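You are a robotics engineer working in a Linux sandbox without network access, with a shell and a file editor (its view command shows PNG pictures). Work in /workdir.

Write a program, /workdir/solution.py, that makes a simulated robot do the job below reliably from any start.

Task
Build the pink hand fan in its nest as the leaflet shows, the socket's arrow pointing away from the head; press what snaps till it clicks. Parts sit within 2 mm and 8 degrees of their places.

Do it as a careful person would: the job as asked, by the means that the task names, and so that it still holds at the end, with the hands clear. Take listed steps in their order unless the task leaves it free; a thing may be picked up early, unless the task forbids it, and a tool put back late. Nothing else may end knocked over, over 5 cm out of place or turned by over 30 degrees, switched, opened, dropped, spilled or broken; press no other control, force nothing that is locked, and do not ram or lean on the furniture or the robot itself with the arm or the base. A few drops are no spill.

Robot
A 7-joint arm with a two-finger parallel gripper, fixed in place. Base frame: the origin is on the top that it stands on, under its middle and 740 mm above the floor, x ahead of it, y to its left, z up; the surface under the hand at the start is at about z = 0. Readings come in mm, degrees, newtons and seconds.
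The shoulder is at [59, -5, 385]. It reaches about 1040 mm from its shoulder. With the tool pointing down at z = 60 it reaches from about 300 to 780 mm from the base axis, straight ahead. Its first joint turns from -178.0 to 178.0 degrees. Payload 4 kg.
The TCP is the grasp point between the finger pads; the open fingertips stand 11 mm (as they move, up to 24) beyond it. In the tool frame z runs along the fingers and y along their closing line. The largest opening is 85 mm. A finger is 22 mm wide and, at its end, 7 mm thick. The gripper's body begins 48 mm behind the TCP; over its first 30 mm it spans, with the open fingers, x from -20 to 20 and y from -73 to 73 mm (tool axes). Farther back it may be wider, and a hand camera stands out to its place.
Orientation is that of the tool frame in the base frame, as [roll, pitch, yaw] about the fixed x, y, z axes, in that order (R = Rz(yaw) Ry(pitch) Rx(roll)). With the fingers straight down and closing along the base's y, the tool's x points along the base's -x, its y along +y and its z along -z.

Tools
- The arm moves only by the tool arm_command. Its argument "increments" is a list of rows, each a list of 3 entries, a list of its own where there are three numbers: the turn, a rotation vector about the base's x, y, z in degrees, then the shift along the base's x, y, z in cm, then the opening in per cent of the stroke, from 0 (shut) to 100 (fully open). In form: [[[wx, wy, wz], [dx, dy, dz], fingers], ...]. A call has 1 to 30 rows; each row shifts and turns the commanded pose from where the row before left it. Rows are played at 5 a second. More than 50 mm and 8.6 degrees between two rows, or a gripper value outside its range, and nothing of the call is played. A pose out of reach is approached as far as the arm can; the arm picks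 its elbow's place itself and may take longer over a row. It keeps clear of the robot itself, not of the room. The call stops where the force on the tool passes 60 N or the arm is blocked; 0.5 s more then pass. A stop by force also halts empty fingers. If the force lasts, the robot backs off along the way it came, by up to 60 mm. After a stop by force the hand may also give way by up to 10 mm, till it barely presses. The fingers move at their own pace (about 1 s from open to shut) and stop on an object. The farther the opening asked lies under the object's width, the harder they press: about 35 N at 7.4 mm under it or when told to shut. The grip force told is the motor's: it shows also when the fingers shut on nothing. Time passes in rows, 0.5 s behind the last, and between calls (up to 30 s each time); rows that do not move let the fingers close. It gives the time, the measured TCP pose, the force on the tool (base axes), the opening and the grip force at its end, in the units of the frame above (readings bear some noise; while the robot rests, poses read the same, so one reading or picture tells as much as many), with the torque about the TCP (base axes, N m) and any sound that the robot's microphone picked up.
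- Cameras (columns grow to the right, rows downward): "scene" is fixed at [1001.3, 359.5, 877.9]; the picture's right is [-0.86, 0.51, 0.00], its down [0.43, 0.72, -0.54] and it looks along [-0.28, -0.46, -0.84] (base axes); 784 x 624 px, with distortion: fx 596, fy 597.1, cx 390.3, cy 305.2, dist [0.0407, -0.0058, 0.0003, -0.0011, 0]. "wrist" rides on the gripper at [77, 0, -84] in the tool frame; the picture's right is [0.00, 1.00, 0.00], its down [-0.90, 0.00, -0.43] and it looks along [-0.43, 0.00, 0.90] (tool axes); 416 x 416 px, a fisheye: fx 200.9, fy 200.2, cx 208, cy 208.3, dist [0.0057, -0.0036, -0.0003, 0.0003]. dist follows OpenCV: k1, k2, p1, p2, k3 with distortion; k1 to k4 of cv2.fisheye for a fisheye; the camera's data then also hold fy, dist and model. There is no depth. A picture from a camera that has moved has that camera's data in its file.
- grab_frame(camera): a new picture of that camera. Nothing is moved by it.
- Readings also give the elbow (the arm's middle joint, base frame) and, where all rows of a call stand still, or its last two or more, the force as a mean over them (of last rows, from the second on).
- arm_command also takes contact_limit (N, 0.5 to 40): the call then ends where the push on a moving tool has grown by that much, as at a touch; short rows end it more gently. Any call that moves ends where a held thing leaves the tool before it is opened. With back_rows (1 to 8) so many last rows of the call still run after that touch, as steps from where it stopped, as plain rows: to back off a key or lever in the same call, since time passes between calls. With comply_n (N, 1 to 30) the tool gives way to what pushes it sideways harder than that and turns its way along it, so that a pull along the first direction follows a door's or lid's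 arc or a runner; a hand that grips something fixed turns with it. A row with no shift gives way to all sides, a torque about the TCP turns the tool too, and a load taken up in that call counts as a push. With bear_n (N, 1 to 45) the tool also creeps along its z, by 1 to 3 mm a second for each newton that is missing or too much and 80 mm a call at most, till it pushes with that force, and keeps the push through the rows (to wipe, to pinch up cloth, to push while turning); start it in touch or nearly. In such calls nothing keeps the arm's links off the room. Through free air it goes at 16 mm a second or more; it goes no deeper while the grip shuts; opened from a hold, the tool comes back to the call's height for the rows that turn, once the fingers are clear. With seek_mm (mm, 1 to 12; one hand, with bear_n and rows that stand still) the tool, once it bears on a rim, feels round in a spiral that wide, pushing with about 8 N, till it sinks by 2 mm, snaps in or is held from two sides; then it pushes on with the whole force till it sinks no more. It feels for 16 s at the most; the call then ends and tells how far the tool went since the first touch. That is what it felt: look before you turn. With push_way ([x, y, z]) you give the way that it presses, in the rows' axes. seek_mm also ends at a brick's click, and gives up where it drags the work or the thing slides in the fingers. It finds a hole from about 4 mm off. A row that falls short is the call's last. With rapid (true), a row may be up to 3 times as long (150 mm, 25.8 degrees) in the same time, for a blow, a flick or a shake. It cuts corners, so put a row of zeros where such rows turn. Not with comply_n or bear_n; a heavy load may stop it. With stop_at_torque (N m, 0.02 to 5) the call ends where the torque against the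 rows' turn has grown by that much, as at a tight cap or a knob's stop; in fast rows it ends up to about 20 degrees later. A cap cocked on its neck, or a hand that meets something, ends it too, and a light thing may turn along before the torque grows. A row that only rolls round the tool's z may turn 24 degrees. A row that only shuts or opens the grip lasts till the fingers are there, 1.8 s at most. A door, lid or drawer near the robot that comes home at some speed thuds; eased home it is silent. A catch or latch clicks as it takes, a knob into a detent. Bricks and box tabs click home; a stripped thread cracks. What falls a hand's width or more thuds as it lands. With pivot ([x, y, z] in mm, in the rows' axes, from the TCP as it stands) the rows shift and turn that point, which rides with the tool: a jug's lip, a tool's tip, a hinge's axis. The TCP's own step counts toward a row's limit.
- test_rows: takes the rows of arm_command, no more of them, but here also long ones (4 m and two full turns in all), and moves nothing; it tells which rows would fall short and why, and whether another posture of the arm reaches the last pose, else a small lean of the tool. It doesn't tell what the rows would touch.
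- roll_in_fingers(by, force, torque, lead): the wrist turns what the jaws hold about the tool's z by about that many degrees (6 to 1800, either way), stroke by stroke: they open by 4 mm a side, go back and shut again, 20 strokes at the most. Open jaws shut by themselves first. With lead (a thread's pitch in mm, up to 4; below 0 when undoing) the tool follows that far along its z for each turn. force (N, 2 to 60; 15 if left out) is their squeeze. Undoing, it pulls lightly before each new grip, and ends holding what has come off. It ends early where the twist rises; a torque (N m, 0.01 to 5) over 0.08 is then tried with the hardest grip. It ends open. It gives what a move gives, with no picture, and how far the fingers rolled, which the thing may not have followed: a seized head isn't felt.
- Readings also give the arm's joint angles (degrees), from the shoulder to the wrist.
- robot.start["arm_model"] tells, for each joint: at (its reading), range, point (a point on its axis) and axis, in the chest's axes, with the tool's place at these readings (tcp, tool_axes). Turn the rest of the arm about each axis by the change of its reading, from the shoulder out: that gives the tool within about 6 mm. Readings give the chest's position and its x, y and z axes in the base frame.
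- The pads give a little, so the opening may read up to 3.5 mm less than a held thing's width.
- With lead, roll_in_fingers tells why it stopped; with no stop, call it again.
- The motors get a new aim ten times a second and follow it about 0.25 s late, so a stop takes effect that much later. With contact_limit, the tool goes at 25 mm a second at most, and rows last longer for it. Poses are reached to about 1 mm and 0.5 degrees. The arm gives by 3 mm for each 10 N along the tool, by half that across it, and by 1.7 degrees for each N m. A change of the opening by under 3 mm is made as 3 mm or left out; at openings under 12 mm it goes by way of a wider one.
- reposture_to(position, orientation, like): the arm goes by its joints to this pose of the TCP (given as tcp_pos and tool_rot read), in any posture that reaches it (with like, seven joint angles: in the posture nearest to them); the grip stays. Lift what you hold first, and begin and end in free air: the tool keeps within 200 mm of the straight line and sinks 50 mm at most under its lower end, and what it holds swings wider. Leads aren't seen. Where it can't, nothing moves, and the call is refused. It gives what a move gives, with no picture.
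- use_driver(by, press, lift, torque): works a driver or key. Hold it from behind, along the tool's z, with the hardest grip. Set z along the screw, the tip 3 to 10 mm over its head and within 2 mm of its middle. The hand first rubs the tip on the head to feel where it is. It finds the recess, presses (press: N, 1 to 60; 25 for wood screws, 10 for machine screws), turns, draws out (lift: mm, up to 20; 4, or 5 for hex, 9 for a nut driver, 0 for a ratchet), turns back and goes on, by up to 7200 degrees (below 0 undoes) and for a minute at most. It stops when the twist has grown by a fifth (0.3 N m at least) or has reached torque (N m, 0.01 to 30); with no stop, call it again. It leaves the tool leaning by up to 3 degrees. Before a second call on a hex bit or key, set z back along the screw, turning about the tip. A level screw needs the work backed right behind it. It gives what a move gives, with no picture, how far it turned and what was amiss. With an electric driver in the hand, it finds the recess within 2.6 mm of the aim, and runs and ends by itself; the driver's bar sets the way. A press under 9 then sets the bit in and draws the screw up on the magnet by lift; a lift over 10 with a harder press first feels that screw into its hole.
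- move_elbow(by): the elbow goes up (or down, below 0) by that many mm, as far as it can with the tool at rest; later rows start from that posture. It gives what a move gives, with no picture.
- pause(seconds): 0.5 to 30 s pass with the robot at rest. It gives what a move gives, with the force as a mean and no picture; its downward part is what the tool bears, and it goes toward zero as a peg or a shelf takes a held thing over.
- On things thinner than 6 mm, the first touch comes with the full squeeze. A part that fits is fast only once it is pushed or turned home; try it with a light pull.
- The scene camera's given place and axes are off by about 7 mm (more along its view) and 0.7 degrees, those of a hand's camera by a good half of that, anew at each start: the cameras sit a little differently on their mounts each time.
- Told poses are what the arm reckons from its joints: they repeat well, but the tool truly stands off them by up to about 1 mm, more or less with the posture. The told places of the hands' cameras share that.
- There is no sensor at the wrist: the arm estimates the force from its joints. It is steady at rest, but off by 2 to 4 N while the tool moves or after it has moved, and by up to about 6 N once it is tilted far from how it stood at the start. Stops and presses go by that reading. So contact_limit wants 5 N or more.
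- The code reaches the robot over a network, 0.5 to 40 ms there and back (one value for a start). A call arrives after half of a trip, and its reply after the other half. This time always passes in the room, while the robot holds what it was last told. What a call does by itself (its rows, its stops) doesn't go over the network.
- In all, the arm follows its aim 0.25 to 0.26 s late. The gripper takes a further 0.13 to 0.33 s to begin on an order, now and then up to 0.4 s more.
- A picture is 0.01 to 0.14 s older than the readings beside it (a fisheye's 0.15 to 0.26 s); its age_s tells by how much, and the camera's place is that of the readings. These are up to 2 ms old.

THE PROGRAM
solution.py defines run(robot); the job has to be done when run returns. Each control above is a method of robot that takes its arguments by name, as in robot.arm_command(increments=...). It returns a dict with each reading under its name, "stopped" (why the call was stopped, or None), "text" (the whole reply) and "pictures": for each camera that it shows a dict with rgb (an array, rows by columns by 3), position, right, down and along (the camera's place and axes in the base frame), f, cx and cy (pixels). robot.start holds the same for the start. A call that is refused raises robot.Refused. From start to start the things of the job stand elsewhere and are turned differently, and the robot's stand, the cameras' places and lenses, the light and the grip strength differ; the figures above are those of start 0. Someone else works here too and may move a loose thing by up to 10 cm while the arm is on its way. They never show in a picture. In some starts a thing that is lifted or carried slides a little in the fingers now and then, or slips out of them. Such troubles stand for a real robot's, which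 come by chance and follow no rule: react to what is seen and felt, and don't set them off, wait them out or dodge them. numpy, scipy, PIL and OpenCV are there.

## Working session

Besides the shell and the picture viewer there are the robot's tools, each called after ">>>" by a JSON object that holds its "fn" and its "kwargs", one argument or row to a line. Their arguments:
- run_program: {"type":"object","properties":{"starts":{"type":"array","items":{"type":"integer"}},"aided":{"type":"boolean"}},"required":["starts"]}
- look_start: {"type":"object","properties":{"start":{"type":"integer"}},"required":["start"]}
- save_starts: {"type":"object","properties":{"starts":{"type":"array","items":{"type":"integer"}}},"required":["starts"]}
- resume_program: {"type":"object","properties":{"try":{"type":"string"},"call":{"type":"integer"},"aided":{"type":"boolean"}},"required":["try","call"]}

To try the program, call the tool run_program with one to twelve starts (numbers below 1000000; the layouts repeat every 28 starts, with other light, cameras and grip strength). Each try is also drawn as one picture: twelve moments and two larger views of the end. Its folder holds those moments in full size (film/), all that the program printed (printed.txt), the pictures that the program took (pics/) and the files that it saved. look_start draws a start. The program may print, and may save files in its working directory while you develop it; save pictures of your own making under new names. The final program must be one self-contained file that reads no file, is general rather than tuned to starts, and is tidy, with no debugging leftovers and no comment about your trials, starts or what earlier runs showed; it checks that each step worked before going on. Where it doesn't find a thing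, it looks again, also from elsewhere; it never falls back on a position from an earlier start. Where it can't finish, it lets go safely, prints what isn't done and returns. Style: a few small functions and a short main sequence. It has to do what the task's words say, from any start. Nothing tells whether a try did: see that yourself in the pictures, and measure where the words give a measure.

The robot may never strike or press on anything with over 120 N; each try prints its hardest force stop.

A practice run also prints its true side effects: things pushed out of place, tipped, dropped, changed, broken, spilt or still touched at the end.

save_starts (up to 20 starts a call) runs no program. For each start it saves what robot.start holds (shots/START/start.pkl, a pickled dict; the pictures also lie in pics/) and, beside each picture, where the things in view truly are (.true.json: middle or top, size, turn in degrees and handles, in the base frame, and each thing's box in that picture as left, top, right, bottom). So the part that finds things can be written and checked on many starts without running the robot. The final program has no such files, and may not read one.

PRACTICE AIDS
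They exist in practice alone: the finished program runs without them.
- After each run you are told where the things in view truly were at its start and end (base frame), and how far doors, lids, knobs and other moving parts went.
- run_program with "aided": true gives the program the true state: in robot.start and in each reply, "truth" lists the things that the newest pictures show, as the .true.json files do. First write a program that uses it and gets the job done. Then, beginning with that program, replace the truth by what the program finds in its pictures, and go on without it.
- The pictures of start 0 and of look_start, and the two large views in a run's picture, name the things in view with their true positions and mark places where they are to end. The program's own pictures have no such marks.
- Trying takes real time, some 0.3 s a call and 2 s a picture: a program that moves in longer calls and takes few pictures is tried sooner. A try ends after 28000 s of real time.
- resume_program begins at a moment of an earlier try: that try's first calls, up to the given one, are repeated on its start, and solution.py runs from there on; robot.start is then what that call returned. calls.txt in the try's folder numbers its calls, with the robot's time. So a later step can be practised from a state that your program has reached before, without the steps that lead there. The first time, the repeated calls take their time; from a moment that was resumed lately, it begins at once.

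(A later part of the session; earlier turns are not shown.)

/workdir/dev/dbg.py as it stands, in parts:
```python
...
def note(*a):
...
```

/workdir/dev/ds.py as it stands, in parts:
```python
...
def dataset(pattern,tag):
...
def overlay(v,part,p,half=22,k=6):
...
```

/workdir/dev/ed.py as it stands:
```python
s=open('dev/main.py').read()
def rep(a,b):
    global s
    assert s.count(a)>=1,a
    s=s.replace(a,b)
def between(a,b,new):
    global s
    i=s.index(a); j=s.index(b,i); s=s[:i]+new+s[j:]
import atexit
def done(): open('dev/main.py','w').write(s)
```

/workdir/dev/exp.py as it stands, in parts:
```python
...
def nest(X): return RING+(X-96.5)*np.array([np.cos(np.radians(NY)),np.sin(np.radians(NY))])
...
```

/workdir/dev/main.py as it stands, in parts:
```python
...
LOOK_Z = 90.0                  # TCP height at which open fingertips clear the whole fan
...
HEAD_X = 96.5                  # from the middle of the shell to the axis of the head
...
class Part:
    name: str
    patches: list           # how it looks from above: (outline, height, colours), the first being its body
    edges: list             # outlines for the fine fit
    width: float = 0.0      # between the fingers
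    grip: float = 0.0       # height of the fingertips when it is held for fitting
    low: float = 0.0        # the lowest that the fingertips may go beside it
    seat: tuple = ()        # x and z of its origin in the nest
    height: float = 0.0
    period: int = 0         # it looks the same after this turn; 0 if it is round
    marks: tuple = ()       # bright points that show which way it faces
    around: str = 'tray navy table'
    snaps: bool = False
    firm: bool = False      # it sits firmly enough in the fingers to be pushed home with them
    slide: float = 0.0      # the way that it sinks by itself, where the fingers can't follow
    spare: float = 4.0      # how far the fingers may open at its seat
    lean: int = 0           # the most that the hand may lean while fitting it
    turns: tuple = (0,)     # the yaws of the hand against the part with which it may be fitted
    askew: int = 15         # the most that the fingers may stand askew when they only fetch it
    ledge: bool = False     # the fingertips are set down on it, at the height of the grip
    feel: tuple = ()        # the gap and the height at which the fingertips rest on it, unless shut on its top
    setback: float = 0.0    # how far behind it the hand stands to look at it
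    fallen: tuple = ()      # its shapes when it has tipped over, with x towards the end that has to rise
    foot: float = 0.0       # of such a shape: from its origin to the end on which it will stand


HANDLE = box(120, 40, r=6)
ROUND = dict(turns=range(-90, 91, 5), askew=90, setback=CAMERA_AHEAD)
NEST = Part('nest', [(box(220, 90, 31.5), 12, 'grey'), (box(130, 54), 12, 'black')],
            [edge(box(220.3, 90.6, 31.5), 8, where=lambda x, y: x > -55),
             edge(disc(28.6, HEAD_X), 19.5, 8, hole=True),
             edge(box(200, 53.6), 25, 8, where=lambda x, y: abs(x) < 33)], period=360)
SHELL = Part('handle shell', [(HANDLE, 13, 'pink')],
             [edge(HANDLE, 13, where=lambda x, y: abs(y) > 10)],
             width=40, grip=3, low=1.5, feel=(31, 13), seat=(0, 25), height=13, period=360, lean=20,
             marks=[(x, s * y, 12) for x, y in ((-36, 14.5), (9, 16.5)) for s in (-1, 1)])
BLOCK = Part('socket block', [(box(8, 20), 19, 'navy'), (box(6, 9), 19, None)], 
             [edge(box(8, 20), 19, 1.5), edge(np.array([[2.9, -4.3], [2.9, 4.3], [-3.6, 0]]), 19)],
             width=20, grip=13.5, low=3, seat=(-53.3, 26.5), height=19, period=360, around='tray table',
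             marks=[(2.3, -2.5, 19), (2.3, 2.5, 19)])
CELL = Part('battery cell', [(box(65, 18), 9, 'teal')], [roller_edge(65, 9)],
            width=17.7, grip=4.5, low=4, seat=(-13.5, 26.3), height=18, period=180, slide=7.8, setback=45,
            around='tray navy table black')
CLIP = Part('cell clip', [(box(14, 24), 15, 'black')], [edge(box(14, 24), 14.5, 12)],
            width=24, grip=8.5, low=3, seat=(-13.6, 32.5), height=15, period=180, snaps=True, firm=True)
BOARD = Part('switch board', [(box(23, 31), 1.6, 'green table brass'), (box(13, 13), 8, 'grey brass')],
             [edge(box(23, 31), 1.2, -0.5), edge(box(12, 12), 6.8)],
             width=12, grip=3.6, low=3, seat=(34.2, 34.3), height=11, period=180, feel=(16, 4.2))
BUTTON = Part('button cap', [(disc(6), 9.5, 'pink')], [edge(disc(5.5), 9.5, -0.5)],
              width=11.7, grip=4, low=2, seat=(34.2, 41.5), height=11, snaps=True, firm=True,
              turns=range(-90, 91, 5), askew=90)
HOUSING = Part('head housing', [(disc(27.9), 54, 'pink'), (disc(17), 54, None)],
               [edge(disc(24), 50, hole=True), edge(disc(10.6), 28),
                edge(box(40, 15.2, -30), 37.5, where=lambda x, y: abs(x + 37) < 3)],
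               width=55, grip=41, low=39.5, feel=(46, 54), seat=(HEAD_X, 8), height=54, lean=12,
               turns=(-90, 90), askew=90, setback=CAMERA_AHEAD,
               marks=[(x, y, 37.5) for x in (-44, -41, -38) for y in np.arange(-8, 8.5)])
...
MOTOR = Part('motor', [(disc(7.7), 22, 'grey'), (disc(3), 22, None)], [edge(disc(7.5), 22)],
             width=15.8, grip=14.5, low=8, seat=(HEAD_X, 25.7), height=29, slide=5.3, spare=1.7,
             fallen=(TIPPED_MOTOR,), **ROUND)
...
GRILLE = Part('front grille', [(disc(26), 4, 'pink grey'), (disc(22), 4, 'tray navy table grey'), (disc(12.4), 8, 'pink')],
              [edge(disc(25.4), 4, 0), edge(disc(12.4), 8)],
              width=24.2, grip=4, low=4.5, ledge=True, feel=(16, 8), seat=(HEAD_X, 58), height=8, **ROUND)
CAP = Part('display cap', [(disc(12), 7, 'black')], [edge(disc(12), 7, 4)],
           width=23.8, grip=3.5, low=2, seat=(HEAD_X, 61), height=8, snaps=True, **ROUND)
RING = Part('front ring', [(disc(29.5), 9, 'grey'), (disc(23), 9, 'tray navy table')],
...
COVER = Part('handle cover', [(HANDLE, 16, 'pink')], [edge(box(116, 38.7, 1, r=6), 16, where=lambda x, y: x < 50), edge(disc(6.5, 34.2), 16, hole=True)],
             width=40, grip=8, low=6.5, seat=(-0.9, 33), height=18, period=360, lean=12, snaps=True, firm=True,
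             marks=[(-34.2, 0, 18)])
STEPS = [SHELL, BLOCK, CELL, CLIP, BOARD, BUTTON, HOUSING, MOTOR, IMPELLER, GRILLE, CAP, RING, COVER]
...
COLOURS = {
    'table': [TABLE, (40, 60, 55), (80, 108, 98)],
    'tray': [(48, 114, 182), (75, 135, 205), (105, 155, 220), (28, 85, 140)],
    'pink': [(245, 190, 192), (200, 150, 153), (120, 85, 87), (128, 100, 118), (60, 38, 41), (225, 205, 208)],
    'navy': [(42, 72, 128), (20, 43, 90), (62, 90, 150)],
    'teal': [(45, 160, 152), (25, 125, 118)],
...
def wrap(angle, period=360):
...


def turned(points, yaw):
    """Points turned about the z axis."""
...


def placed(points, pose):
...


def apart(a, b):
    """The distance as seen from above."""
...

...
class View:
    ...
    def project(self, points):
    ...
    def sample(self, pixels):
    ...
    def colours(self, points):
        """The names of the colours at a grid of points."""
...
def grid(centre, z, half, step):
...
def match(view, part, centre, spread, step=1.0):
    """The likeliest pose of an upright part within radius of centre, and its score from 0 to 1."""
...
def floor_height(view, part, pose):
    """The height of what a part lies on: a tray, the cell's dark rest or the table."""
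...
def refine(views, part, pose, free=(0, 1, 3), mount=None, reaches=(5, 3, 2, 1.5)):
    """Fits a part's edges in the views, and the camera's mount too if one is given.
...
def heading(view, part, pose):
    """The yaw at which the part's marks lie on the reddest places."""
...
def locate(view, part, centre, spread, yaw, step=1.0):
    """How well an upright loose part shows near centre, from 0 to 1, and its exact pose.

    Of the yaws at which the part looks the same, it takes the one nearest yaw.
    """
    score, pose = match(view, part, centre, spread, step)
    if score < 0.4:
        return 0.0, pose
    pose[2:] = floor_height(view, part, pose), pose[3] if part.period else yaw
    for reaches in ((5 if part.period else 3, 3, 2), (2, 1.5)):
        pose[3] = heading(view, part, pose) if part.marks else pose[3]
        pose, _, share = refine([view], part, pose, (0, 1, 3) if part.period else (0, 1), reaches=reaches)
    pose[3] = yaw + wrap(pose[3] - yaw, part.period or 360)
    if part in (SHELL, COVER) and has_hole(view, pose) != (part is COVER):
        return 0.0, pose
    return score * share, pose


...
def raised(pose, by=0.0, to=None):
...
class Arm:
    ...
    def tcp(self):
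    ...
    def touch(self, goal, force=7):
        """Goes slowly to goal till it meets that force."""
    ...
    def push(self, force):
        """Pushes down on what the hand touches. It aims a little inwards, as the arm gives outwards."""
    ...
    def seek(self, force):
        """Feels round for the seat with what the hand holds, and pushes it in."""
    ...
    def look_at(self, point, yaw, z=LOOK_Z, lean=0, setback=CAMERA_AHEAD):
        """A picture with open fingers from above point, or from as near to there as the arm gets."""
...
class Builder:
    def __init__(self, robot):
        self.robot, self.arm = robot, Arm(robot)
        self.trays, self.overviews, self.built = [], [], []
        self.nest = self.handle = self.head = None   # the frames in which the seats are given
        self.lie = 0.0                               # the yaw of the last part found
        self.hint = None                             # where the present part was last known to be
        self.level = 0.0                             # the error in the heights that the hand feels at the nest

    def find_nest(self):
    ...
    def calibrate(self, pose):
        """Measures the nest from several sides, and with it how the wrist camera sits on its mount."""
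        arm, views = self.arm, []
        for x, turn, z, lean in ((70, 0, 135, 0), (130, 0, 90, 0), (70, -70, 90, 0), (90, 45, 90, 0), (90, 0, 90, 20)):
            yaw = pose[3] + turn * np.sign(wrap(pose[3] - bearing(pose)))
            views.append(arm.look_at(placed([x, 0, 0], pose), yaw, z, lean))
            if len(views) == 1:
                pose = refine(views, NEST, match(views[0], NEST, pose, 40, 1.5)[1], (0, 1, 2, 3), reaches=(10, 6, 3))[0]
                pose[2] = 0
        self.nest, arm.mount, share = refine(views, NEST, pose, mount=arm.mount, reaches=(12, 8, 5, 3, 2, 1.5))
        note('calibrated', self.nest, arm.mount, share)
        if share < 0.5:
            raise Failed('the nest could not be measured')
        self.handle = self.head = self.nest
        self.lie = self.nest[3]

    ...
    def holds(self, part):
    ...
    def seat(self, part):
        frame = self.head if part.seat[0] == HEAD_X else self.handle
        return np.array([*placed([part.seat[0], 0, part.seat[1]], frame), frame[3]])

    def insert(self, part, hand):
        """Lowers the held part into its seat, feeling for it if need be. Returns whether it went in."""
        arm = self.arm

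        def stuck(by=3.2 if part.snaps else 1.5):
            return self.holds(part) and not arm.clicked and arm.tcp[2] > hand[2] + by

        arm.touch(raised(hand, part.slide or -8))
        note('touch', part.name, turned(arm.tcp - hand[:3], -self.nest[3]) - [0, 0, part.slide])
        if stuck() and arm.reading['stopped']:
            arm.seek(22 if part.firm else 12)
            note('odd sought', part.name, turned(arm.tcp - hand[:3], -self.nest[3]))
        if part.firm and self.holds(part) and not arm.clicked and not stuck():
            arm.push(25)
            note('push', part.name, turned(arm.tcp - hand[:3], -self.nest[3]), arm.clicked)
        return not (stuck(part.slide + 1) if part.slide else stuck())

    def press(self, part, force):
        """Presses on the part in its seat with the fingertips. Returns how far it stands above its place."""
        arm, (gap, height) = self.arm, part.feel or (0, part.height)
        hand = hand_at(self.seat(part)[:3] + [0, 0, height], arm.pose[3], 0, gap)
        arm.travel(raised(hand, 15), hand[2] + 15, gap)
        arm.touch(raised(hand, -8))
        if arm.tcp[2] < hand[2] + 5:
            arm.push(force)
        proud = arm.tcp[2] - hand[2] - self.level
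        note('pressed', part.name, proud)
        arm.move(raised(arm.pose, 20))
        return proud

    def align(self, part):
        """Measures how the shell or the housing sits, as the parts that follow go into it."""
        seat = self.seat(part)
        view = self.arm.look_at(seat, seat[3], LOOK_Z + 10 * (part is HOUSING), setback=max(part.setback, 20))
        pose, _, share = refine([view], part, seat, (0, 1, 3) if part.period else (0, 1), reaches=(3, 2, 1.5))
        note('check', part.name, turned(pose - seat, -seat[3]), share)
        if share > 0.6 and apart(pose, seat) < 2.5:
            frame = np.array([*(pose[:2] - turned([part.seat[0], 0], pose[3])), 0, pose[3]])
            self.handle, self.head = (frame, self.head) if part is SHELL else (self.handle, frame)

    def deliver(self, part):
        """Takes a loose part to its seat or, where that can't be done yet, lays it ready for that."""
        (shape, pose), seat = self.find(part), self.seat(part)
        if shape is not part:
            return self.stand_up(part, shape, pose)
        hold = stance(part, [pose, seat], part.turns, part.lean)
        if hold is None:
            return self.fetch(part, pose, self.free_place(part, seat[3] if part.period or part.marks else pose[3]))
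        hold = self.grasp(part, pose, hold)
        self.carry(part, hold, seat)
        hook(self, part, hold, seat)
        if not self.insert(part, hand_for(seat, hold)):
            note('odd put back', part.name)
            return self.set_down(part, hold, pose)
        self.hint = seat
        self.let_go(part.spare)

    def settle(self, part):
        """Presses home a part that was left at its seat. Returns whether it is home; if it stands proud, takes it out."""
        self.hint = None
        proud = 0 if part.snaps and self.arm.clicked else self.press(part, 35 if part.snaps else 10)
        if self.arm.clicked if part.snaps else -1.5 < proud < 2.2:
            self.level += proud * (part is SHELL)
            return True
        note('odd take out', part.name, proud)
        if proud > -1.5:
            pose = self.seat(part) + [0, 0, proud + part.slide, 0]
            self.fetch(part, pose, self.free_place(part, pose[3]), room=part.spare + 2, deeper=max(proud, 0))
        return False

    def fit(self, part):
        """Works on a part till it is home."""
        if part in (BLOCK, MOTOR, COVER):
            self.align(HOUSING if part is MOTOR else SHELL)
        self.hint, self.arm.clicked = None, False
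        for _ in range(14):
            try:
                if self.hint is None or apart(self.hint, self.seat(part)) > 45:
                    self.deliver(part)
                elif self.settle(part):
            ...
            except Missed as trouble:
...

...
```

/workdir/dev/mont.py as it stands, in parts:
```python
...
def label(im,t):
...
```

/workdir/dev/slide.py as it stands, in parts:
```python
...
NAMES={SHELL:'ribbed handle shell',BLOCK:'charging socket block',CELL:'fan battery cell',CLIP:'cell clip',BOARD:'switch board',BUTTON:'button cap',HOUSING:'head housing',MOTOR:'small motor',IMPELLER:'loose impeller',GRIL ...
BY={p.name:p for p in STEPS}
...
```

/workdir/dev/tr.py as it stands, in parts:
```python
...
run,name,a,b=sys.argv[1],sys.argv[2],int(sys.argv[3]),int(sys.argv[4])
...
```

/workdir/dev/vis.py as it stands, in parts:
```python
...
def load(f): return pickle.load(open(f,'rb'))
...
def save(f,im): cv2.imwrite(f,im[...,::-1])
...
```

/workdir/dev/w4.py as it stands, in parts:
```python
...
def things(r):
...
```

```bash
cd /workdir && cat > dev/fin.py <<'EOF'
exec(open('dev/ds.py').read())
import collections
Z=dict(zip(STEPS,[31.6,36.6,35.6,40,39.8,47.2,35,40.5,48.6,62,65,63.3,42]))
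T=collections.defaultdict(list)
for run in sorted(glob.glob(f'runs/{sys.argv[1]}*')):
    if not os.path.exists(run+'/log.pkl'): continue
    L=load(run+'/log.pkl'); t=things([l for l in L if l[0]=='arm_command'][-1][3])
    if 'is built' not in open(run+'/printed.txt').read(): continue
    sh=t[NAMES[SHELL]]; ny=round(sh['yaw']/45)*45
    o=np.array(sh['centre'][:2]+[0],float)
    out=[]
    for p in STEPS:
        x=t.get(NAMES[p])
        if not x: continue
        d=turned(np.array(x['centre'])-o,-ny)-[p.seat[0]-10*(p is HOUSING),0,Z[p]]
        T[p.name].append([*d,wrap(x['yaw']-ny,180),x['tilt']])
for k,v in T.items():
    v=np.array(v); print(k.ljust(14),'mean',np.round(v.mean(0),1),'min',np.round(v.min(0),1),'max',np.round(v.max(0),1))
print('cell tilt',sorted(np.array(T['battery cell'])[:,4]))
EOF
python dev/fin.py '03[013]'
```

```text
handle shell   mean [0.  0.  0.4 0.  0. ] min [0.  0.  0.4 0.  0. ] max [0.  0.  0.4 0.  0. ]
socket block   mean [-0.5  0.1  0.4 -0.1  0. ] min [-0.7 -1.   0.4 -1.   0. ] max [0.3 1.  0.4 0.  0. ]
battery cell   mean [-0.2  0.1  0.4  0.  16. ] min [-1.5 -1.   0.4 -1.  10. ] max [ 1.5  1.   0.4  1.  52. ]
cell clip      mean [-0.2 -0.   0.   0.   0. ] min [-0.4 -0.7  0.  -1.   0. ] max [0.6 0.  0.  1.  0. ]
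switch board   mean [-0.   0.   0.2  0.1  0. ] min [-0.3 -1.   0.2  0.   0. ] max [0.8 1.  0.2 1.  0. ]
button cap     mean [-0.   0.  -0.2 -2.   0. ] min [ -0.3  -1.   -0.2 -42.    0. ] max [ 0.8  1.  -0.2  2.   0. ]
head housing   mean [ 0.3  0.1  0.  -0.2  0. ] min [-0.5 -1.   0.  -1.   0. ] max [1.2 1.  0.  1.  0. ]
motor          mean [-0.3  0.2  0.5 -1.3  0. ] min [ -0.5  -0.7   0.5 -18.    0. ] max [ 0.5  2.   0.5 10.   0. ]
impeller       mean [-0.1  0.3  0.4 -0.1  0. ] min [-0.5 -0.   0.4 -2.   0. ] max [1.1 2.  0.4 2.  0. ]
front grille   mean [-0.6 -0.3  0.   0.1  0. ] min [-1.5 -1.   0.  -1.   0. ] max [0.5 2.  0.  2.  0. ]
display cap    mean [-0.6 -0.2  0.1 -0.3  0. ] min [-1.5 -1.   0.  -2.   0. ] max [0.5 2.  1.  2.  0. ]
front ring     mean [-0.3  0.1 -0.3 -0.1  0. ] min [-0.5 -1.  -0.3 -1.   0. ] max [ 0.5  1.  -0.3  1.   0. ]
handle cover   mean [0.9 0.  0.  0.  0. ] min [0.9 0.  0.  0.  0. ] max [0.9 0.  0.  1.  0. ]
cell tilt [np.float64(10.0), np.float64(10.0), np.float64(10.0), np.float64(11.0), np.float64(11.0), np.float64(11.0), np.float64(11.0), np.float64(11.0), np.float64(11.0), np.float64(11.0), np.float64(11.0), np.float64(11.0), np.float64(11.0), np.float64(11.0), np.float64(11.0), np.float64(11.0), np.float64(11.0), np.float64(11.0), np.float64(19.0), np.float64(34.0), np.float64(34.0), np.float64(34.0), np.float64(52.0)]
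```

```bash
cd /workdir && python - <<'EOF'
import glob,json
for f in sorted(glob.glob('shots/*/pics/*scene*.true.json'))[:10]:
    j=json.load(open(f)); j=j['things'] if isinstance(j,dict) else j
    print(f[:10],[(t['centre'],t['tilt'],t['foot_top_z']) for t in j if 'battery' in t['name']])
EOF
python dev/tr.py 033_start6 'battery' 76 92 | cut -c1-150; python dev/tr.py 033_start2 'battery' 48 66 | cut -c1-150
```

```text
shots/0/pi [([514.0, -111.0, 9.0], 11, [-2.0, 20.0])]
shots/1/pi [([457.0, -39.0, 9.0], 11, [-2.0, 20.0])]
shots/10/p [([465.0, -28.0, 9.0], 11, [-2.0, 20.0])]
shots/11/p [([559.0, 22.0, 9.0], 11, [-2.0, 20.0])]
shots/12/p [([564.0, -44.0, 9.0], 11, [-2.0, 20.0])]
shots/13/p [([562.0, -43.0, 12.0], 11, [1.0, 23.0])]
shots/14/p [([612.0, -139.0, 12.0], 11, [1.0, 23.0])]
shots/15/p [([520.0, -33.0, 9.0], 11, [-2.0, 20.0])]
shots/16/p [([585.0, 76.0, 9.0], 11, [-2.0, 20.0])]
shots/17/p [([578.0, -142.0, 9.0], 11, [-2.0, 20.0])]
76 arm_ 6 7 [666.9, -64.9, 69.6] [0.0, 90.4] g 0.0 F [1.5, -1.3, 1.6] ([562.0, -43.0, 12.0], 90.0, 11) stopped in row 6: the force on the tool  
77 arm_ 4 10 [666.4, -65.0, 69.6] [-0.2, 90.4] g 0.0 F [0.0, 1.2, 1.3] ([562.0, -43.0, 12.0], 90.0, 11) stopped in row 3: the force on the tool  
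78 arm_ 1  [665.7, -65.2, 88.6] [0.0, 90.4] g 0.0 F [-0.2, 0.8, -0.1] ([562.0, -43.0, 12.0], 90.0, 11)  
79 arm_ 7  [562.0, -87.9, 90.1] [0.0, 90.4] g 85.2 F [-0.3, -1.8, -0.6] ([562.0, -43.0, 12.0], 90.0, 11)  
80 grab 0   ['', ''] g None F None ([562.0, -43.0, 12.0], 90.0, 11)  
81 arm_ 4  [562.3, -42.6, 51.2] [0.0, 90.4] g 29.5 F [0.0, 0.2, 0.2] ([562.0, -43.0, 12.0], 90.0, 11)  
82 arm_ 5 8 [562.1, -42.4, 31.0] [0.0, 90.4] g 29.5 F [0.5, 0.0, 0.8] ([562.0, -43.0, 12.0], 90.0, 11)  
83 arm_ 2  [561.8, -42.3, 31.1] [0.2, 90.4] g 17.5 F [-1.6, 0.9, 2.1] ([562.0, -43.0, 12.0], 90.0, 11)  
84 arm_ 4  [562.1, -42.6, 80.8] [0.0, 90.9] g 17.5 F [0.2, -0.5, -0.4] ([562.0, -43.0, 62.0], 91.0, 11)  
85 arm_ 8  [665.9, -25.4, 80.6] [0.0, 90.4] g 17.5 F [0.1, 0.1, -0.4] ([666.0, -26.0, 63.0], 90.0, 11)  
86 arm_ 5 7 [666.4, -25.8, 62.0] [0.0, 90.4] g 17.5 F [1.5, -0.4, 0.9] ([666.0, -26.0, 44.0], 90.0, 11)  
87 arm_ 2  [666.4, -25.8, 62.0] [0.0, 90.4] g 21.5 F [1.4, -0.4, 1.2] ([666.0, -26.0, 36.0], 89.0, 9)  
88 arm_ 3  [666.3, -26.0, 92.9] [0.0, 90.4] g 21.5 F [-0.8, 0.6, -1.0] ([666.0, -26.0, 36.0], 89.0, 9)  
89 arm_ 6  [666.1, -25.6, 82.9] [0.0, 90.4] g 0.0 F [-0.4, -0.4, 0.7] ([666.0, -26.0, 36.0], 89.0, 9)  
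90 arm_ 6 7 [666.6, -25.4, 68.5] [0.0, 90.4] g 0.0 F [0.1, 0.8, 2.4] ([666.0, -26.0, 36.0], 90.0, 11) stopped in row 6: the force on the tool  
91 arm_ 4 10 [666.7, -25.5, 68.5] [0.0, 90.4] g 0.0 F [-0.4, -0.2, 1.5] ([666.0, -26.0, 36.0], 90.0, 11) stopped in row 4: the force on the tool  
92 arm_ 1  [665.5, -26.0, 88.0] [0.0, 90.4] g 0.0 F [1.5, 0.1, 0.0] ([666.0, -26.0, 36.0], 90.0, 11)  
48 arm_ 3  [701.9, -59.7, 67.1] [8.1, 89.6] g 23.9 F [0.6, 1.5, -1.4] ([459.0, -76.0, 9.0], 76.0, 11)  
49 arm_ 7  [701.8, -63.9, 89.7] [0.1, 90.0] g 85.3 F [-0.5, 1.6, -1.1] ([459.0, -76.0, 9.0], 76.0, 11)  
50 grab 0   ['', ''] g None F None ([459.0, -76.0, 9.0], 76.0, 11)  
51 arm_ 4  [701.1, -62.9, 48.4] [0.1, 89.4] g 31.5 F [-0.1, 0.2, 0.5] ([459.0, -76.0, 9.0], 76.0, 11)  
52 arm_ 3 8 [701.9, -62.6, 37.4] [0.1, 89.5] g 31.5 F [0.5, 0.7, -1.8] ([459.0, -76.0, 9.0], 76.0, 11)  
53 arm_ 2  [701.9, -62.6, 37.5] [0.1, 89.5] g 19.9 F [0.5, 0.5, -1.9] ([459.0, -76.0, 9.0], 76.0, 11)  
54 arm_ 4  [700.7, -62.5, 82.5] [0.1, 89.5] g 19.9 F [0.2, -1.7, -1.0] ([459.0, -76.0, 9.0], 76.0, 11)  
55 arm_ 8  [613.9, -116.3, 82.5] [-0.2, 89.4] g 19.9 F [-0.5, -1.2, -1.6] ([459.0, -76.0, 9.0], 76.0, 11)  
56 arm_ 7 7 [614.1, -117.1, 64.1] [-0.2, 89.9] g 19.9 F [-0.5, -1.2, -0.2] ([459.0, -76.0, 9.0], 76.0, 11) stopped in row 7: the force on the tool  
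57 arm_ 2  [614.0, -117.1, 64.0] [-0.2, 89.9] g 23.9 F [-0.5, -1.5, -0.7] ([459.0, -76.0, 9.0], 76.0, 11)  
58 arm_ 3  [613.9, -116.4, 94.3] [0.2, 89.9] g 23.9 F [-1.8, -0.4, -1.1] ([459.0, -76.0, 9.0], 76.0, 11)  
59 arm_ 6  [613.7, -115.8, 84.1] [-0.1, 89.9] g 0.0 F [0.0, 1.3, -0.6] ([459.0, -76.0, 9.0], 76.0, 11)  
60 arm_ 6 7 [614.4, -116.2, 69.3] [0.2, 89.9] g 0.0 F [-0.3, 0.6, -0.4] ([459.0, -76.0, 9.0], 76.0, 11) stopped in row 6: the force on the tool  
61 arm_ 4 10 [614.4, -116.2, 69.4] [0.2, 89.9] g 0.0 F [-0.5, 0.3, -0.7] ([459.0, -76.0, 9.0], 76.0, 11) stopped in row 4: the force on the tool  
62 arm_ 1  [613.5, -116.3, 88.9] [-0.1, 89.9] g 0.0 F [-0.5, -0.4, -1.0] ([459.0, -76.0, 9.0], 76.0, 11)  
63 arm_ 9  [445.9, -119.6, 90.4] [-0.2, 75.8] g 85.3 F [-0.6, -1.4, -1.0] ([459.0, -76.0, 9.0], 76.0, 11)  
64 grab 0   ['', ''] g None F None ([459.0, -76.0, 9.0], 76.0, 11)  
65 arm_ 5  [457.6, -75.6, 47.6] [0.1, 75.5] g 30.0 F [0.5, -0.8, -0.9] ([459.0, -76.0, 9.0], 76.0, 11)  
66 arm_ 5 8 [458.1, -76.1, 27.7] [0.1, 75.5] g 30.0 F [-0.3, 1.3, 1.3] ([459.0, -76.0, 9.0], 76.0, 11)  
```

```bash
cd /workdir && cat > /tmp/e2.py <<'EOF'
exec(open('dev/ed.py').read())
rep("        pose, _, share = refine([view], part, pose, (0, 1, 3) if part.period else (0, 1), reaches=reaches)",
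    "        pose, _, share = refine([view], part, pose, (0, 1, 3) if part.faces else (0, 1), reaches=reaches)")
rep("""    foot: float = 0.0       # of such a shape: from its origin to the end on which it will stand
""","""    foot: float = 0.0       # of such a shape: from its origin to the end on which it will stand
    host: 'Part' = None     # the part in which it is seated, unless that is the nest

    @property
    def faces(self):
        \"\"\"Whether it matters which way it is turned.\"\"\"
        return bool(self.period or self.marks)
""")
rep("seat[3] if part.period or part.marks else pose[3]","seat[3] if part.faces else pose[3]")
rep("seat=(-0.9, 33)","seat=(-0.4, 33)")
rep("seat=(-53.3, 26.5),","host=SHELL, seat=(-53.3, 26.5),")
rep("seat=(-13.5, 26.3),","host=SHELL, seat=(-13.5, 26.3),")
rep("seat=(-13.6, 32.5),","host=SHELL, seat=(-13.6, 32.5),")
rep("seat=(34.2, 34.3),","host=SHELL, seat=(34.2, 34.3),")
rep("seat=(34.2, 41.5),","host=SHELL, seat=(34.2, 41.5),")
rep("seat=(-0.4, 33),","host=SHELL, seat=(-0.4, 33),")
for z in ('25.7','40','58','58.5'): rep(f"seat=(HEAD_X, {z}),",f"host=HOUSING, seat=(HEAD_X, {z}),")
rep("seat=(HEAD_X, 61),","host=GRILLE, seat=(HEAD_X, 61),")
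rep("""        self.nest = self.handle = self.head = None   # the frames in which the seats are given
        self.lie = 0.0                               # the yaw of the last part found
        self.hint = None                             # where the present part was last known to be
        self.level = 0.0                             # the error in the heights that the hand feels at the nest
""","""        self.nest = None
        self.frames = {}    # for each host, the nest's frame as it follows from how the host sits
        self.lie = 0.0      # the yaw of the last part found
        self.hint = None    # where the present part was last known to be
        self.level = 0.0    # the error in the heights that the hand feels at the nest
""")
rep("        self.handle = self.head = self.nest\n","")
rep("        frame = self.head if part.seat[0] == HEAD_X else self.handle\n","        frame = self.frames.get(part.host, self.nest)\n")
between("    def align(self","    def deliver(self",'''    def align(self, host):
        """Measures how a part sits, as others go into it."""
        seat = self.seat(host)
        view = self.arm.look_at(seat, seat[3], LOOK_Z + 10 * (host is not SHELL), setback=max(host.setback, 20))
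        pose, _, share = refine([view], host, seat, (0, 1, 3) if host.period else (0, 1), reaches=(3, 2, 1.5))
        note('check', host.name, turned(pose - seat, -seat[3]), share)
        if share < 0.6 or apart(pose, seat) > 2.5:
            pose = seat
        self.frames[host] = np.array([*(pose[:2] - turned([host.seat[0], 0], pose[3])), 0, pose[3]])

''')
rep("""        if part in (BLOCK, MOTOR, COVER):
            self.align(HOUSING if part is MOTOR else SHELL)
""","""        if part.host in self.built[-1:] or part is COVER:
            self.align(part.host)
""")
between("    def insert(self","    def press(self",'''    def insert(self, part, hand):
        """Lowers the held part into its seat, feeling for it if need be. Returns whether it may be let go."""
        arm = self.arm

        def stuck(by=3.2):
            return self.holds(part) and not arm.clicked and (arm.tcp[2] > hand[2] + self.level + by or apart(arm.tcp, hand) > 4.5)

        arm.touch(raised(hand, part.slide or -8))
        note('touch', part.name, turned(arm.tcp - hand[:3], -self.nest[3]) - [0, 0, part.slide + self.level])
        if stuck(3.2 if part.snaps else 1.5) and arm.reading['stopped']:
            arm.seek(22 if part.firm else 12)
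            note('odd sought', part.name, turned(arm.tcp - hand[:3], -self.nest[3]) - [0, 0, self.level])
        if part.firm and self.holds(part) and not arm.clicked and not stuck():
            arm.push(25)
            note('push', part.name, turned(arm.tcp - hand[:3], -self.nest[3]) - [0, 0, self.level], arm.clicked)
        return not stuck(part.slide + 1.5 if part.slide else 3.2)

''')
rep("        if self.arm.clicked if part.snaps else -1.5 < proud < 2.2:","        if self.arm.clicked if part.snaps else abs(proud) < (2.5 if part is SHELL else 1.4):")
rep("        if proud > -1.5:","        if proud > -1.4:")
done()
EOF
python /tmp/e2.py && cat dev/main.py dev/dbg.py > solution.py && python -c "import solution"; grep -n "check" runs/033_start{6,11}/log.txt; cat runs/033_start11/log.txt | sed -n '8,32p' | cut -c1-130
```

```text
runs/033_start6/log.txt:24:  64 check handle shell [1.06 -0.21 0.00 0.01] 1.00
runs/033_start6/log.txt:63: 144 check head housing [-0.19 -0.46 0.00 0.00] 0.97
runs/033_start6/log.txt:102: 225 check handle shell [-0.60 0.05 0.00 0.22] 0.99
runs/033_start11/log.txt:9:  35 check handle shell [-0.40 -0.43 0.00 0.02] 1.00
runs/033_start11/log.txt:64: 154 check head housing [-0.72 -0.70 0.00 0.00] 0.86
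runs/033_start11/log.txt:103: 235 check handle shell [0.28 0.58 0.00 0.09] 0.99
  32 pressed handle shell 0.32
  35 check handle shell [-0.40 -0.43 0.00 0.02] 1.00
  35 candidate socket block 0.95 [718.7 -378.6 4.00 88.50]
  37 fit socket block 0.81 [718.4 -377.8 4.00 90.87] True
  39 free place [36.02 87.99 0.00] 40.39 30.49
  42 grasp socket block [0.37 0.09 0.11] 20.00 [-0.80 2.60 1.70]
  44 carried socket block None 20.00
  49 fit socket block 0.55 [627.5 -26.57 0.00 218.8] True
  53 grasp socket block [-0.91 -0.53 -0.39] 8.00 [-2.80 2.50 3.10]
  53 odd grasp socket block [-0.91 -0.53 -0.39] 8.00
  56 fit socket block 0.18 [616.7 -28.87 0.00 341.2] True
  56 candidate socket block 0.95 [718.7 -378.6 4.00 88.50]
  58 fit socket block 0.00 [753.7 -411.6 0.00 150.0] True
  65 candidate socket block 0.57 [625.3 -26.59 0.00 128.6]
  67 fit socket block 0.61 [625.0 -26.45 0.00 128.8] True
  70 grasp socket block [0.44 0.15 -0.49] 20.00 [0.20 1.30 2.40]
  72 carried socket block None 20.00
  73 touch socket block [0.34 -0.83 0.10]
  78 pressed socket block 0.08
  79 candidate battery cell 0.82 [557.8 22.59 0.00 -66.49]
  81 fit battery cell 0.85 [558.5 21.65 0.00 113.5] True
  84 grasp battery cell [0.18 0.05 -0.32] 17.50 [-1.10 1.50 1.50]
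  86 carried battery cell None 17.50
  87 touch battery cell [0.61 0.44 -0.00]
  92 pressed battery cell 0.08
```

```bash
cd /workdir && python dev/tr.py 033_start11 'socket' 42 56 | cut -c1-150; cat > dev/y4.py <<'EOF'
exec(open('dev/ds.py').read())
ims=[]
for run,o,n,part,tp,V in dataset(sys.argv[1],'fit'):
    if part is not BY[sys.argv[2]] or tp is None or n[3] is None: continue
    p=np.array(n[3]); 
    if apart(p,tp)>35 or (len(sys.argv)>3 and p[2]>0): continue
    v=V()
    print(run.ljust(12),o['n'],round(n[2],2),np.round(turned(p[:2]-tp[:2],-p[3]),1),round(wrap(p[3]-tp[3]),1),np.round(turned(v.origin-p[:3],-p[3])))
    ims.append(label(overlay(v,part,p,25,5),run[4:]+f' {n[2]:.2f}'))
save('v/a.png',mgrid(ims[:24],6))
EOF
python dev/y4.py '0[23]' 'socket block' table
```

```text
42 arm_ 2  [718.7, -372.0, 40.6] [14.0, 90.9] g 20.0 F [-0.8, 2.6, 1.7] ([718.0, -378.0, 14.0], 91.0, 0)  
43 arm_ 4  [718.7, -371.4, 84.9] [14.0, 90.9] g 20.0 F [-0.1, 1.6, 0.3] ([719.0, -378.0, 58.0], 91.0, 0)  
44 arm_ 18  [627.3, -21.0, 84.1] [13.9, 90.1] g 20.0 F [1.3, 1.5, 1.7] ([627.0, -27.0, 57.0], 90.0, 0)  
45 arm_ 14 6 [627.3, -21.0, 36.6] [13.9, 90.1] g 20.0 F [0.3, 1.1, 4.1] ([627.0, -27.0, 10.0], 90.0, 0) stopped in row 14: the force on the tool 
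46 arm_ 2  [627.3, -21.0, 36.5] [13.9, 90.1] g 24.0 F [0.5, 1.1, 3.5] ([627.0, -27.0, 10.0], 90.0, 0)  
47 arm_ 3  [627.1, -20.6, 66.4] [13.9, 90.1] g 24.0 F [0.4, 1.1, -0.9] ([627.0, -27.0, 10.0], 90.0, 0)  
48 arm_ 7  [626.3, -26.9, 89.5] [0.0, 89.8] g 84.8 F [0.5, 0.9, 1.0] ([627.0, -27.0, 10.0], 90.0, 0)  
49 grab 0   ['', ''] g None F None ([627.0, -27.0, 10.0], 90.0, 0)  
50 arm_ 30  [626.2, -27.0, 90.4] [-0.1, -126.5] g 32.5 F [-0.6, 1.1, 1.8] ([627.0, -27.0, 10.0], 90.0, 0)  
51 arm_ 4  [626.3, -26.9, 48.7] [-0.1, -141.3] g 32.5 F [-1.1, 0.8, 2.8] ([627.0, -27.0, 10.0], 90.0, 0)  
52 arm_ 3 8 [626.7, -27.1, 36.8] [-0.1, -141.2] g 32.5 F [-2.9, 2.5, 3.0] ([627.0, -27.0, 10.0], 90.0, 0)  
53 arm_ 2  [626.6, -27.1, 36.8] [-0.1, -141.3] g 8.0 F [-2.8, 2.5, 3.1] ([626.0, -27.0, 10.0], 129.0, 3)  
54 arm_ 3  [626.4, -27.0, 90.2] [0.1, -141.3] g 32.0 F [-0.3, 1.3, 0.9] ([626.0, -27.0, 10.0], 129.0, 0)  
55 arm_ 5  [626.6, -26.9, 90.4] [0.1, -141.3] g 85.2 F [-0.3, 1.3, 1.2] ([626.0, -27.0, 10.0], 129.0, 0)  
56 grab 0   ['', ''] g None F None ([626.0, -27.0, 10.0], 129.0, 0)  
026_start14  49 0.77 [ 0.4 -0.2] -0.4 [ 83.   1. 181.]
026_start15  49 0.7 [-0.  1.] -0.7 [ 78.  -1. 179.]
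026_start8   49 0.73 [0.3 0.3] -1.1 [ 80.  -2. 170.]
027_start14  49 0.85 [0.9 0.3] 1.4 [ 82.  -2. 181.]
027_start15  49 0.77 [0.  0.9] -0.6 [ 78.  -1. 180.]
027_start8   49 0.72 [-0.4  1.1] -0.3 [ 80.  -3. 169.]
030_start17  49 0.73 [-0.8  1.3] 0.6 [ 77.  -5. 180.]
030_start18  49 0.76 [-0.2  1.5] -0.2 [ 79.   0. 170.]
030_start21  49 0.72 [0.2 0.3] -0.4 [ 80.  -2. 177.]
030_start24  49 0.41 [-1.8 -0.5] -179.6 [-76.  -5. 178.]
030_start24  59 0.75 [ 0.2 -0.2] -0.5 [ 77.   3. 177.]
030_start25  49 0.78 [ 0.4 -0.4] 1.6 [ 77.   2. 173.]
030_start26  49 0.73 [-0.2 -0.2] 0.0 [ 74.  -2. 181.]
031_start15  49 0.73 [0.2 0.5] 0.1 [ 79.  -4. 179.]
031_start17  49 0.72 [-0.4  0.9] -0.7 [ 77.  -2. 181.]
031_start25  49 0.77 [-0.4 -0.1] -0.2 [ 75.   5. 173.]
031_start5   49 0.74 [0.9 0.1] -0.2 [ 76.  -1. 175.]
033_start0   49 0.72 [-0.1  0.2] -0.8 [ 74.   5. 170.]
033_start11  49 0.55 [-0.7 -0. ] 128.8 [-49. -61. 184.]
033_start11  56 0.18 [-8.2 -4.8] -147.8 [-36. -61. 185.]
033_start11  67 0.61 [1.1 0.5] -0.2 [-79.   2. 184.]
033_start12  49 0.72 [0.9 0.8] 0.8 [ 76.   2. 176.]
033_start13  49 0.73 [ 0.2 -0.7] -0.5 [ 73.  -3. 169.]
033_start2   50 0.68 [0.5 0.8] -0.8 [ 76.  -2. 175.]
033_start3   56 0.71 [-0.5 -1.2] -0.7 [ 79.  -1. 176.]
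033_start4   53 0.76 [-0.  0.] 0.3 [ 81.  -2. 176.]
```

View /workdir/v/a.png

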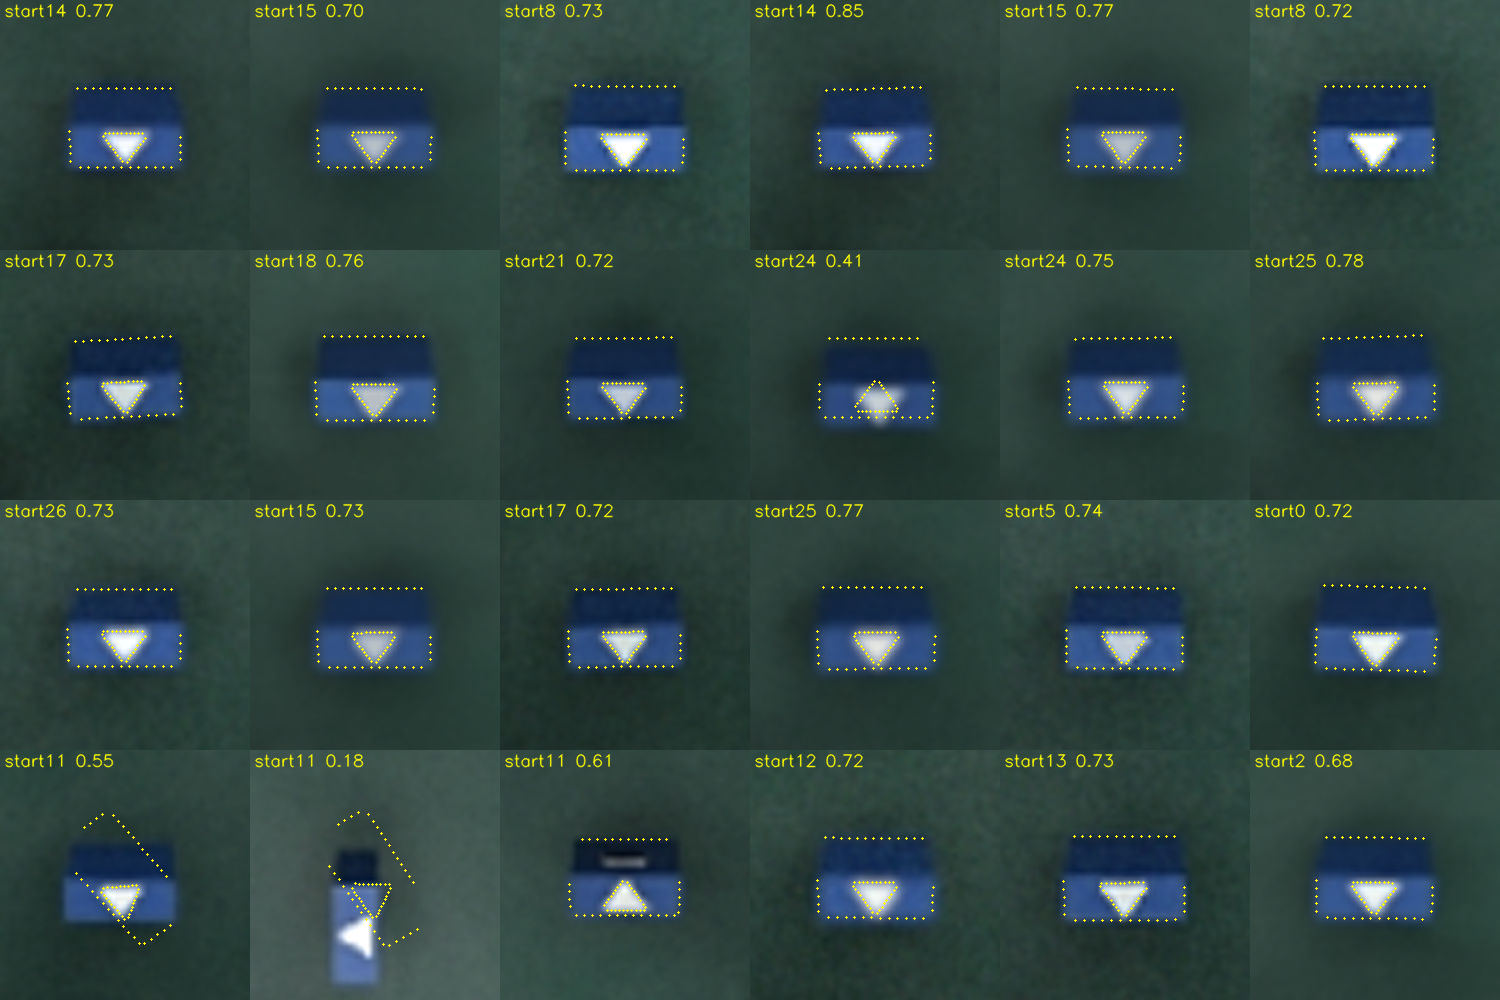

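```bash
cd /workdir && cat > dev/y5.py <<'EOF'
exec(open('dev/ds.py').read())
ims=[]
COL={k:np.array(v[0],np.uint8) for k,v in COLOURS.items()}; COL['']=np.zeros(3,np.uint8)
for run,o,n,part,tp,V in dataset(sys.argv[1],'fit'):
    if part is not BY[sys.argv[2]] or tp is None or n[3] is None: continue
    p=np.array(n[3]); 
    if apart(p,tp)>35: continue
    v=V(); top=part.patches[0][1]; pts=grid(tp,top+p[2],20,.5)
    names=v.colours(pts); a=v.sample(v.project(pts)).clip(0,255).astype(np.uint8); b=np.array([[COL[x] for x in r] for r in names])
    s,q=match(v,part,tp,35)
    ims.append(label(cv2.resize(np.vstack([a,b]),None,fx=1.5,fy=1.5,interpolation=0),f'{s:.2f} {wrap(q[3]-tp[3],180):.0f}'))
    print(run,np.round(np.median(v.sample(v.project(placed([[[0,7,19],[0,-7,19],[1,8,19]]],np.r_[tp[:2],p[2],tp[3]])))[0],0)),end='; ')
save('v/a.png',mgrid(ims[:48],12))
EOF
python dev/y5.py '03[013]' 'socket block' | sed 's/_start/:/g'
```

```text
030:17 [ 41.  65. 109.]; 030:17 [ 46.  79. 131.]; 030:18 [ 43.  72. 119.]; 030:18 [ 57.  93. 148.]; 030:19 [ 40.  70. 121.]; 030:20 [ 48.  80. 136.]; 030:21 [ 41.  70. 122.]; 030:21 [ 45.  75. 128.]; 030:22 [ 46.  79. 134.]; 030:23 [ 46.  79. 140.]; 030:24 [ 38.  67. 116.]; 030:24 [ 45.  74. 128.]; 030:24 [ 50.  82. 138.]; 030:25 [ 38.  67. 116.]; 030:25 [ 49.  82. 137.]; 030:26 [ 43.  75. 131.]; 030:26 [ 54.  88. 154.]; 030:27 [ 41.  70. 119.]; 031:15 [ 42.  72. 123.]; 031:15 [ 51.  83. 136.]; 031:17 [ 40.  67. 113.]; 031:17 [ 47.  79. 133.]; 031:25 [ 37.  67. 117.]; 031:25 [ 50.  81. 136.]; 031:5 [ 45.  79. 133.]; 031:5 [ 51.  86. 145.]; 033:0 [ 41.  73. 127.]; 033:0 [ 52.  86. 146.]; 033:10 [ 38.  71. 123.]; 033:11 [ 45.  79. 137.]; 033:11 [ 50.  82. 143.]; 033:11 [ 82. 109. 166.]; 033:11 [ 53.  83. 137.]; 033:12 [ 45.  79. 130.];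 033:12 [ 54.  88. 149.]; 033:13 [ 37.  69. 122.]; 033:13 [ 52.  83. 138.]; 033:16 [ 44.  74. 130.]; 033:2 [ 43.  77. 135.]; 033:2 [ 54.  88. 148.]; 033:3 [ 36.  60. 100.]; 033:3 [ 58.  95. 158.]; 033:4 [ 43.  76. 133.]; 033:4 [ 60.  97. 165.]; 033:6 [ 41.  74. 126.]; 033:7 [ 44.  76. 132.]; 033:9 [ 45.  77. 132.]; 
```

View /workdir/v/a.png

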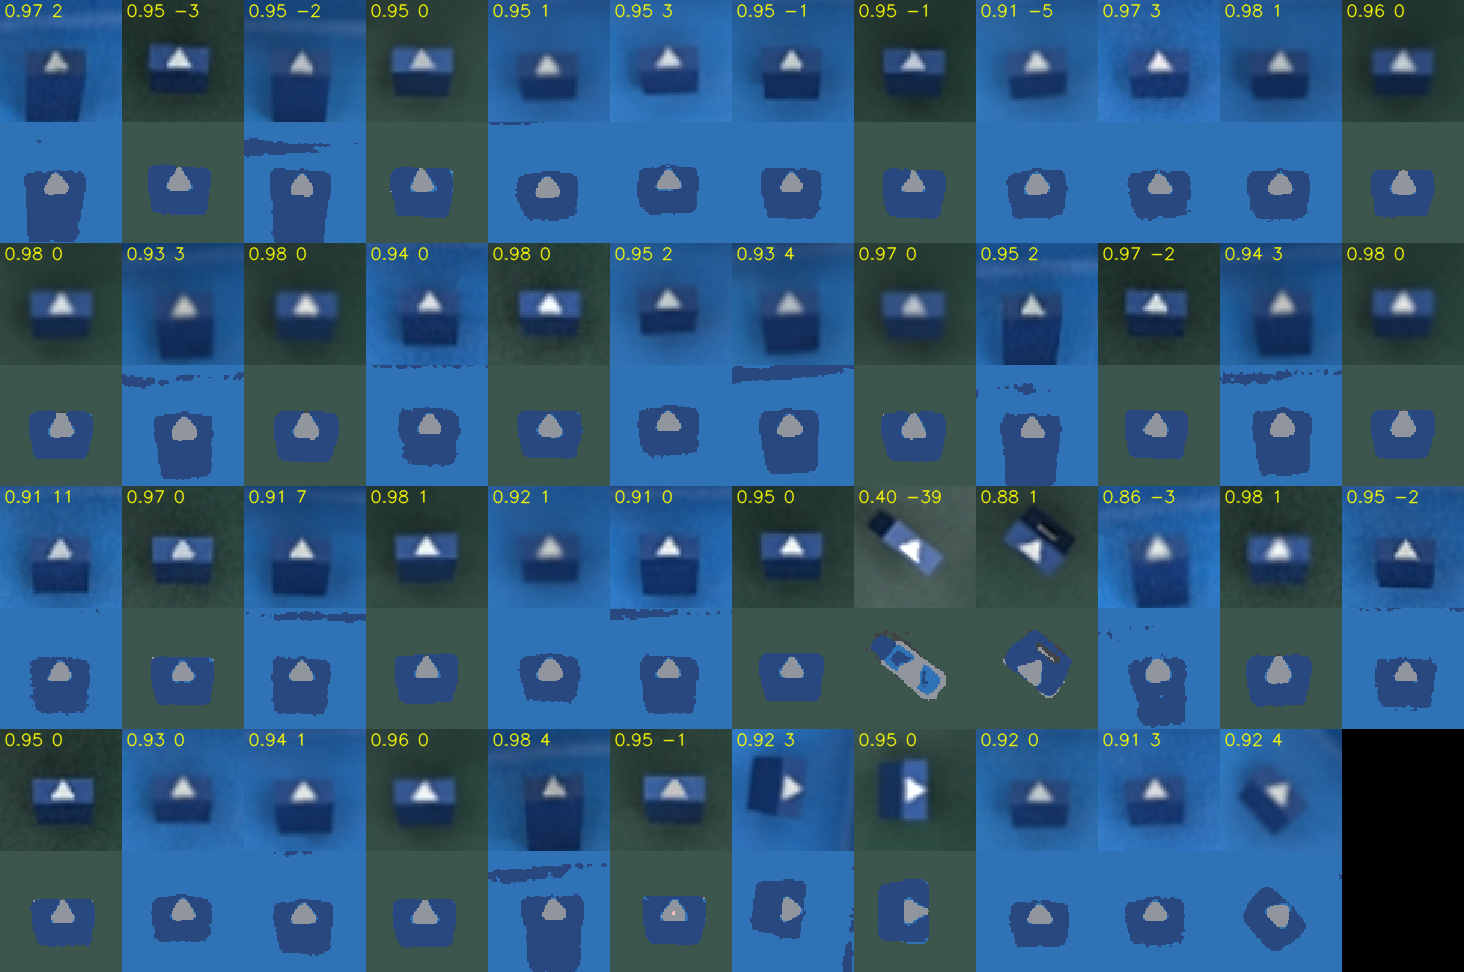

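```bash
cd /workdir && cat > /tmp/e3.py <<'EOF'
exec(open('dev/ed.py').read())
between("def heading(","def has_hole",'''def redness(view, part, poses):
    """How bright the places of the part's marks are at each pose. Red tells them best from their surroundings."""
    return view.sample(view.project(np.array([placed(part.marks, pose) for pose in poses])))[..., 0].mean(1)


''')
between("    pose[2:] = floor_height(view, part, pose)","    pose[3] = yaw + wrap(",'''    pose[2:] = floor_height(view, part, pose), pose[3] if part.period else yaw
    if part is HOUSING:
        pose = refine([view], part, pose, (0, 1), reaches=(3, 3, 2))[0]
        pose[3] = np.argmax(redness(view, part, [[*pose[:3], turn] for turn in range(360)]))
    fits = [refine([view], part, pose + [0, 0, 0, turn], (0, 1, 3) if part.faces else (0, 1),
                   reaches=(5 if part.period else 3, 3, 2, 2, 1.5)) for turn in (0, 180)[:1 + (part.period == 360)]]
    pose, _, share = max(fits, key=lambda fit: fit[2] * redness(view, part, [fit[0]])[0]) if part.marks else fits[0]
''')
done()
EOF
python /tmp/e3.py && cat > dev/y6.py <<'EOF'
exec(open('dev/ds.py').read())
import collections
T=collections.defaultdict(list)
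for run,o,n,part,tp,V in dataset(sys.argv[1],'fit'):
    if not part.marks or tp is None or n[3] is None: continue
    p=np.array(n[3])
    if apart(p,tp)>35 or n[2]<.3: continue
    v=V(); q,p=locate(v,part,tp+[3,-4,0,0],35,0)
    if part is HOUSING: T[part.name].append([q,wrap(p[3]-tp[3]),1,1]); continue
    _,m=match(v,part,tp+[3,-4,0,0],35); m[2]=p[2]
    fits=[refine([v],part,m+[0,0,0,t],reaches=(5,3,2,2,1.5)) for t in (0,180)]
    fits.sort(key=lambda f:abs(wrap(f[0][3]-tp[3])))
    r=redness(v,part,[f[0] for f in fits])
    T[part.name].append([q,wrap(p[3]-tp[3]),fits[0][2]/max(fits[1][2],.01),r[0]/r[1]])
    if abs(T[part.name][-1][1])>3 or np.prod(T[part.name][-1][2:])<1.25: print(run,o['n'],part.name,np.round(T[part.name][-1],2))
for k,v in T.items():
    v=np.array(v); print(k,len(v),'min',np.round(v.min(0),2),'med',np.round(np.median(v,0),2),'max',np.round(v.max(0),2),'prod min',np.round((v[:,2]*v[:,3]).min(),2))
EOF
python dev/y6.py '03[013]'
```

```text
handle shell 31 min [ 0.86 -0.55  1.    1.43] med [0.92 0.05 1.   1.75] max [0.97 0.62 1.   2.17] prod min 1.43
socket block 46 min [ 0.59 -1.9   1.36  1.16] med [ 0.79 -0.09  1.64  2.68] max [0.92 2.87 1.96 4.06] prod min 2.1
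head housing 28 min [ 0.78 -0.69  1.    1.  ] med [0.87 0.12 1.   1.  ] max [0.9 0.9 1.  1. ] prod min 1.0
handle cover 24 min [ 0.71 -0.55  1.01  4.16] med [0.82 0.1  1.1  7.02] max [ 0.91  0.6   1.21 11.8 ] prod min 4.23
```

```bash
cd /workdir && cat dev/main.py dev/dbg.py dev/x4.py > solution.py && python -c "import solution"
```

```text
(no output)
```

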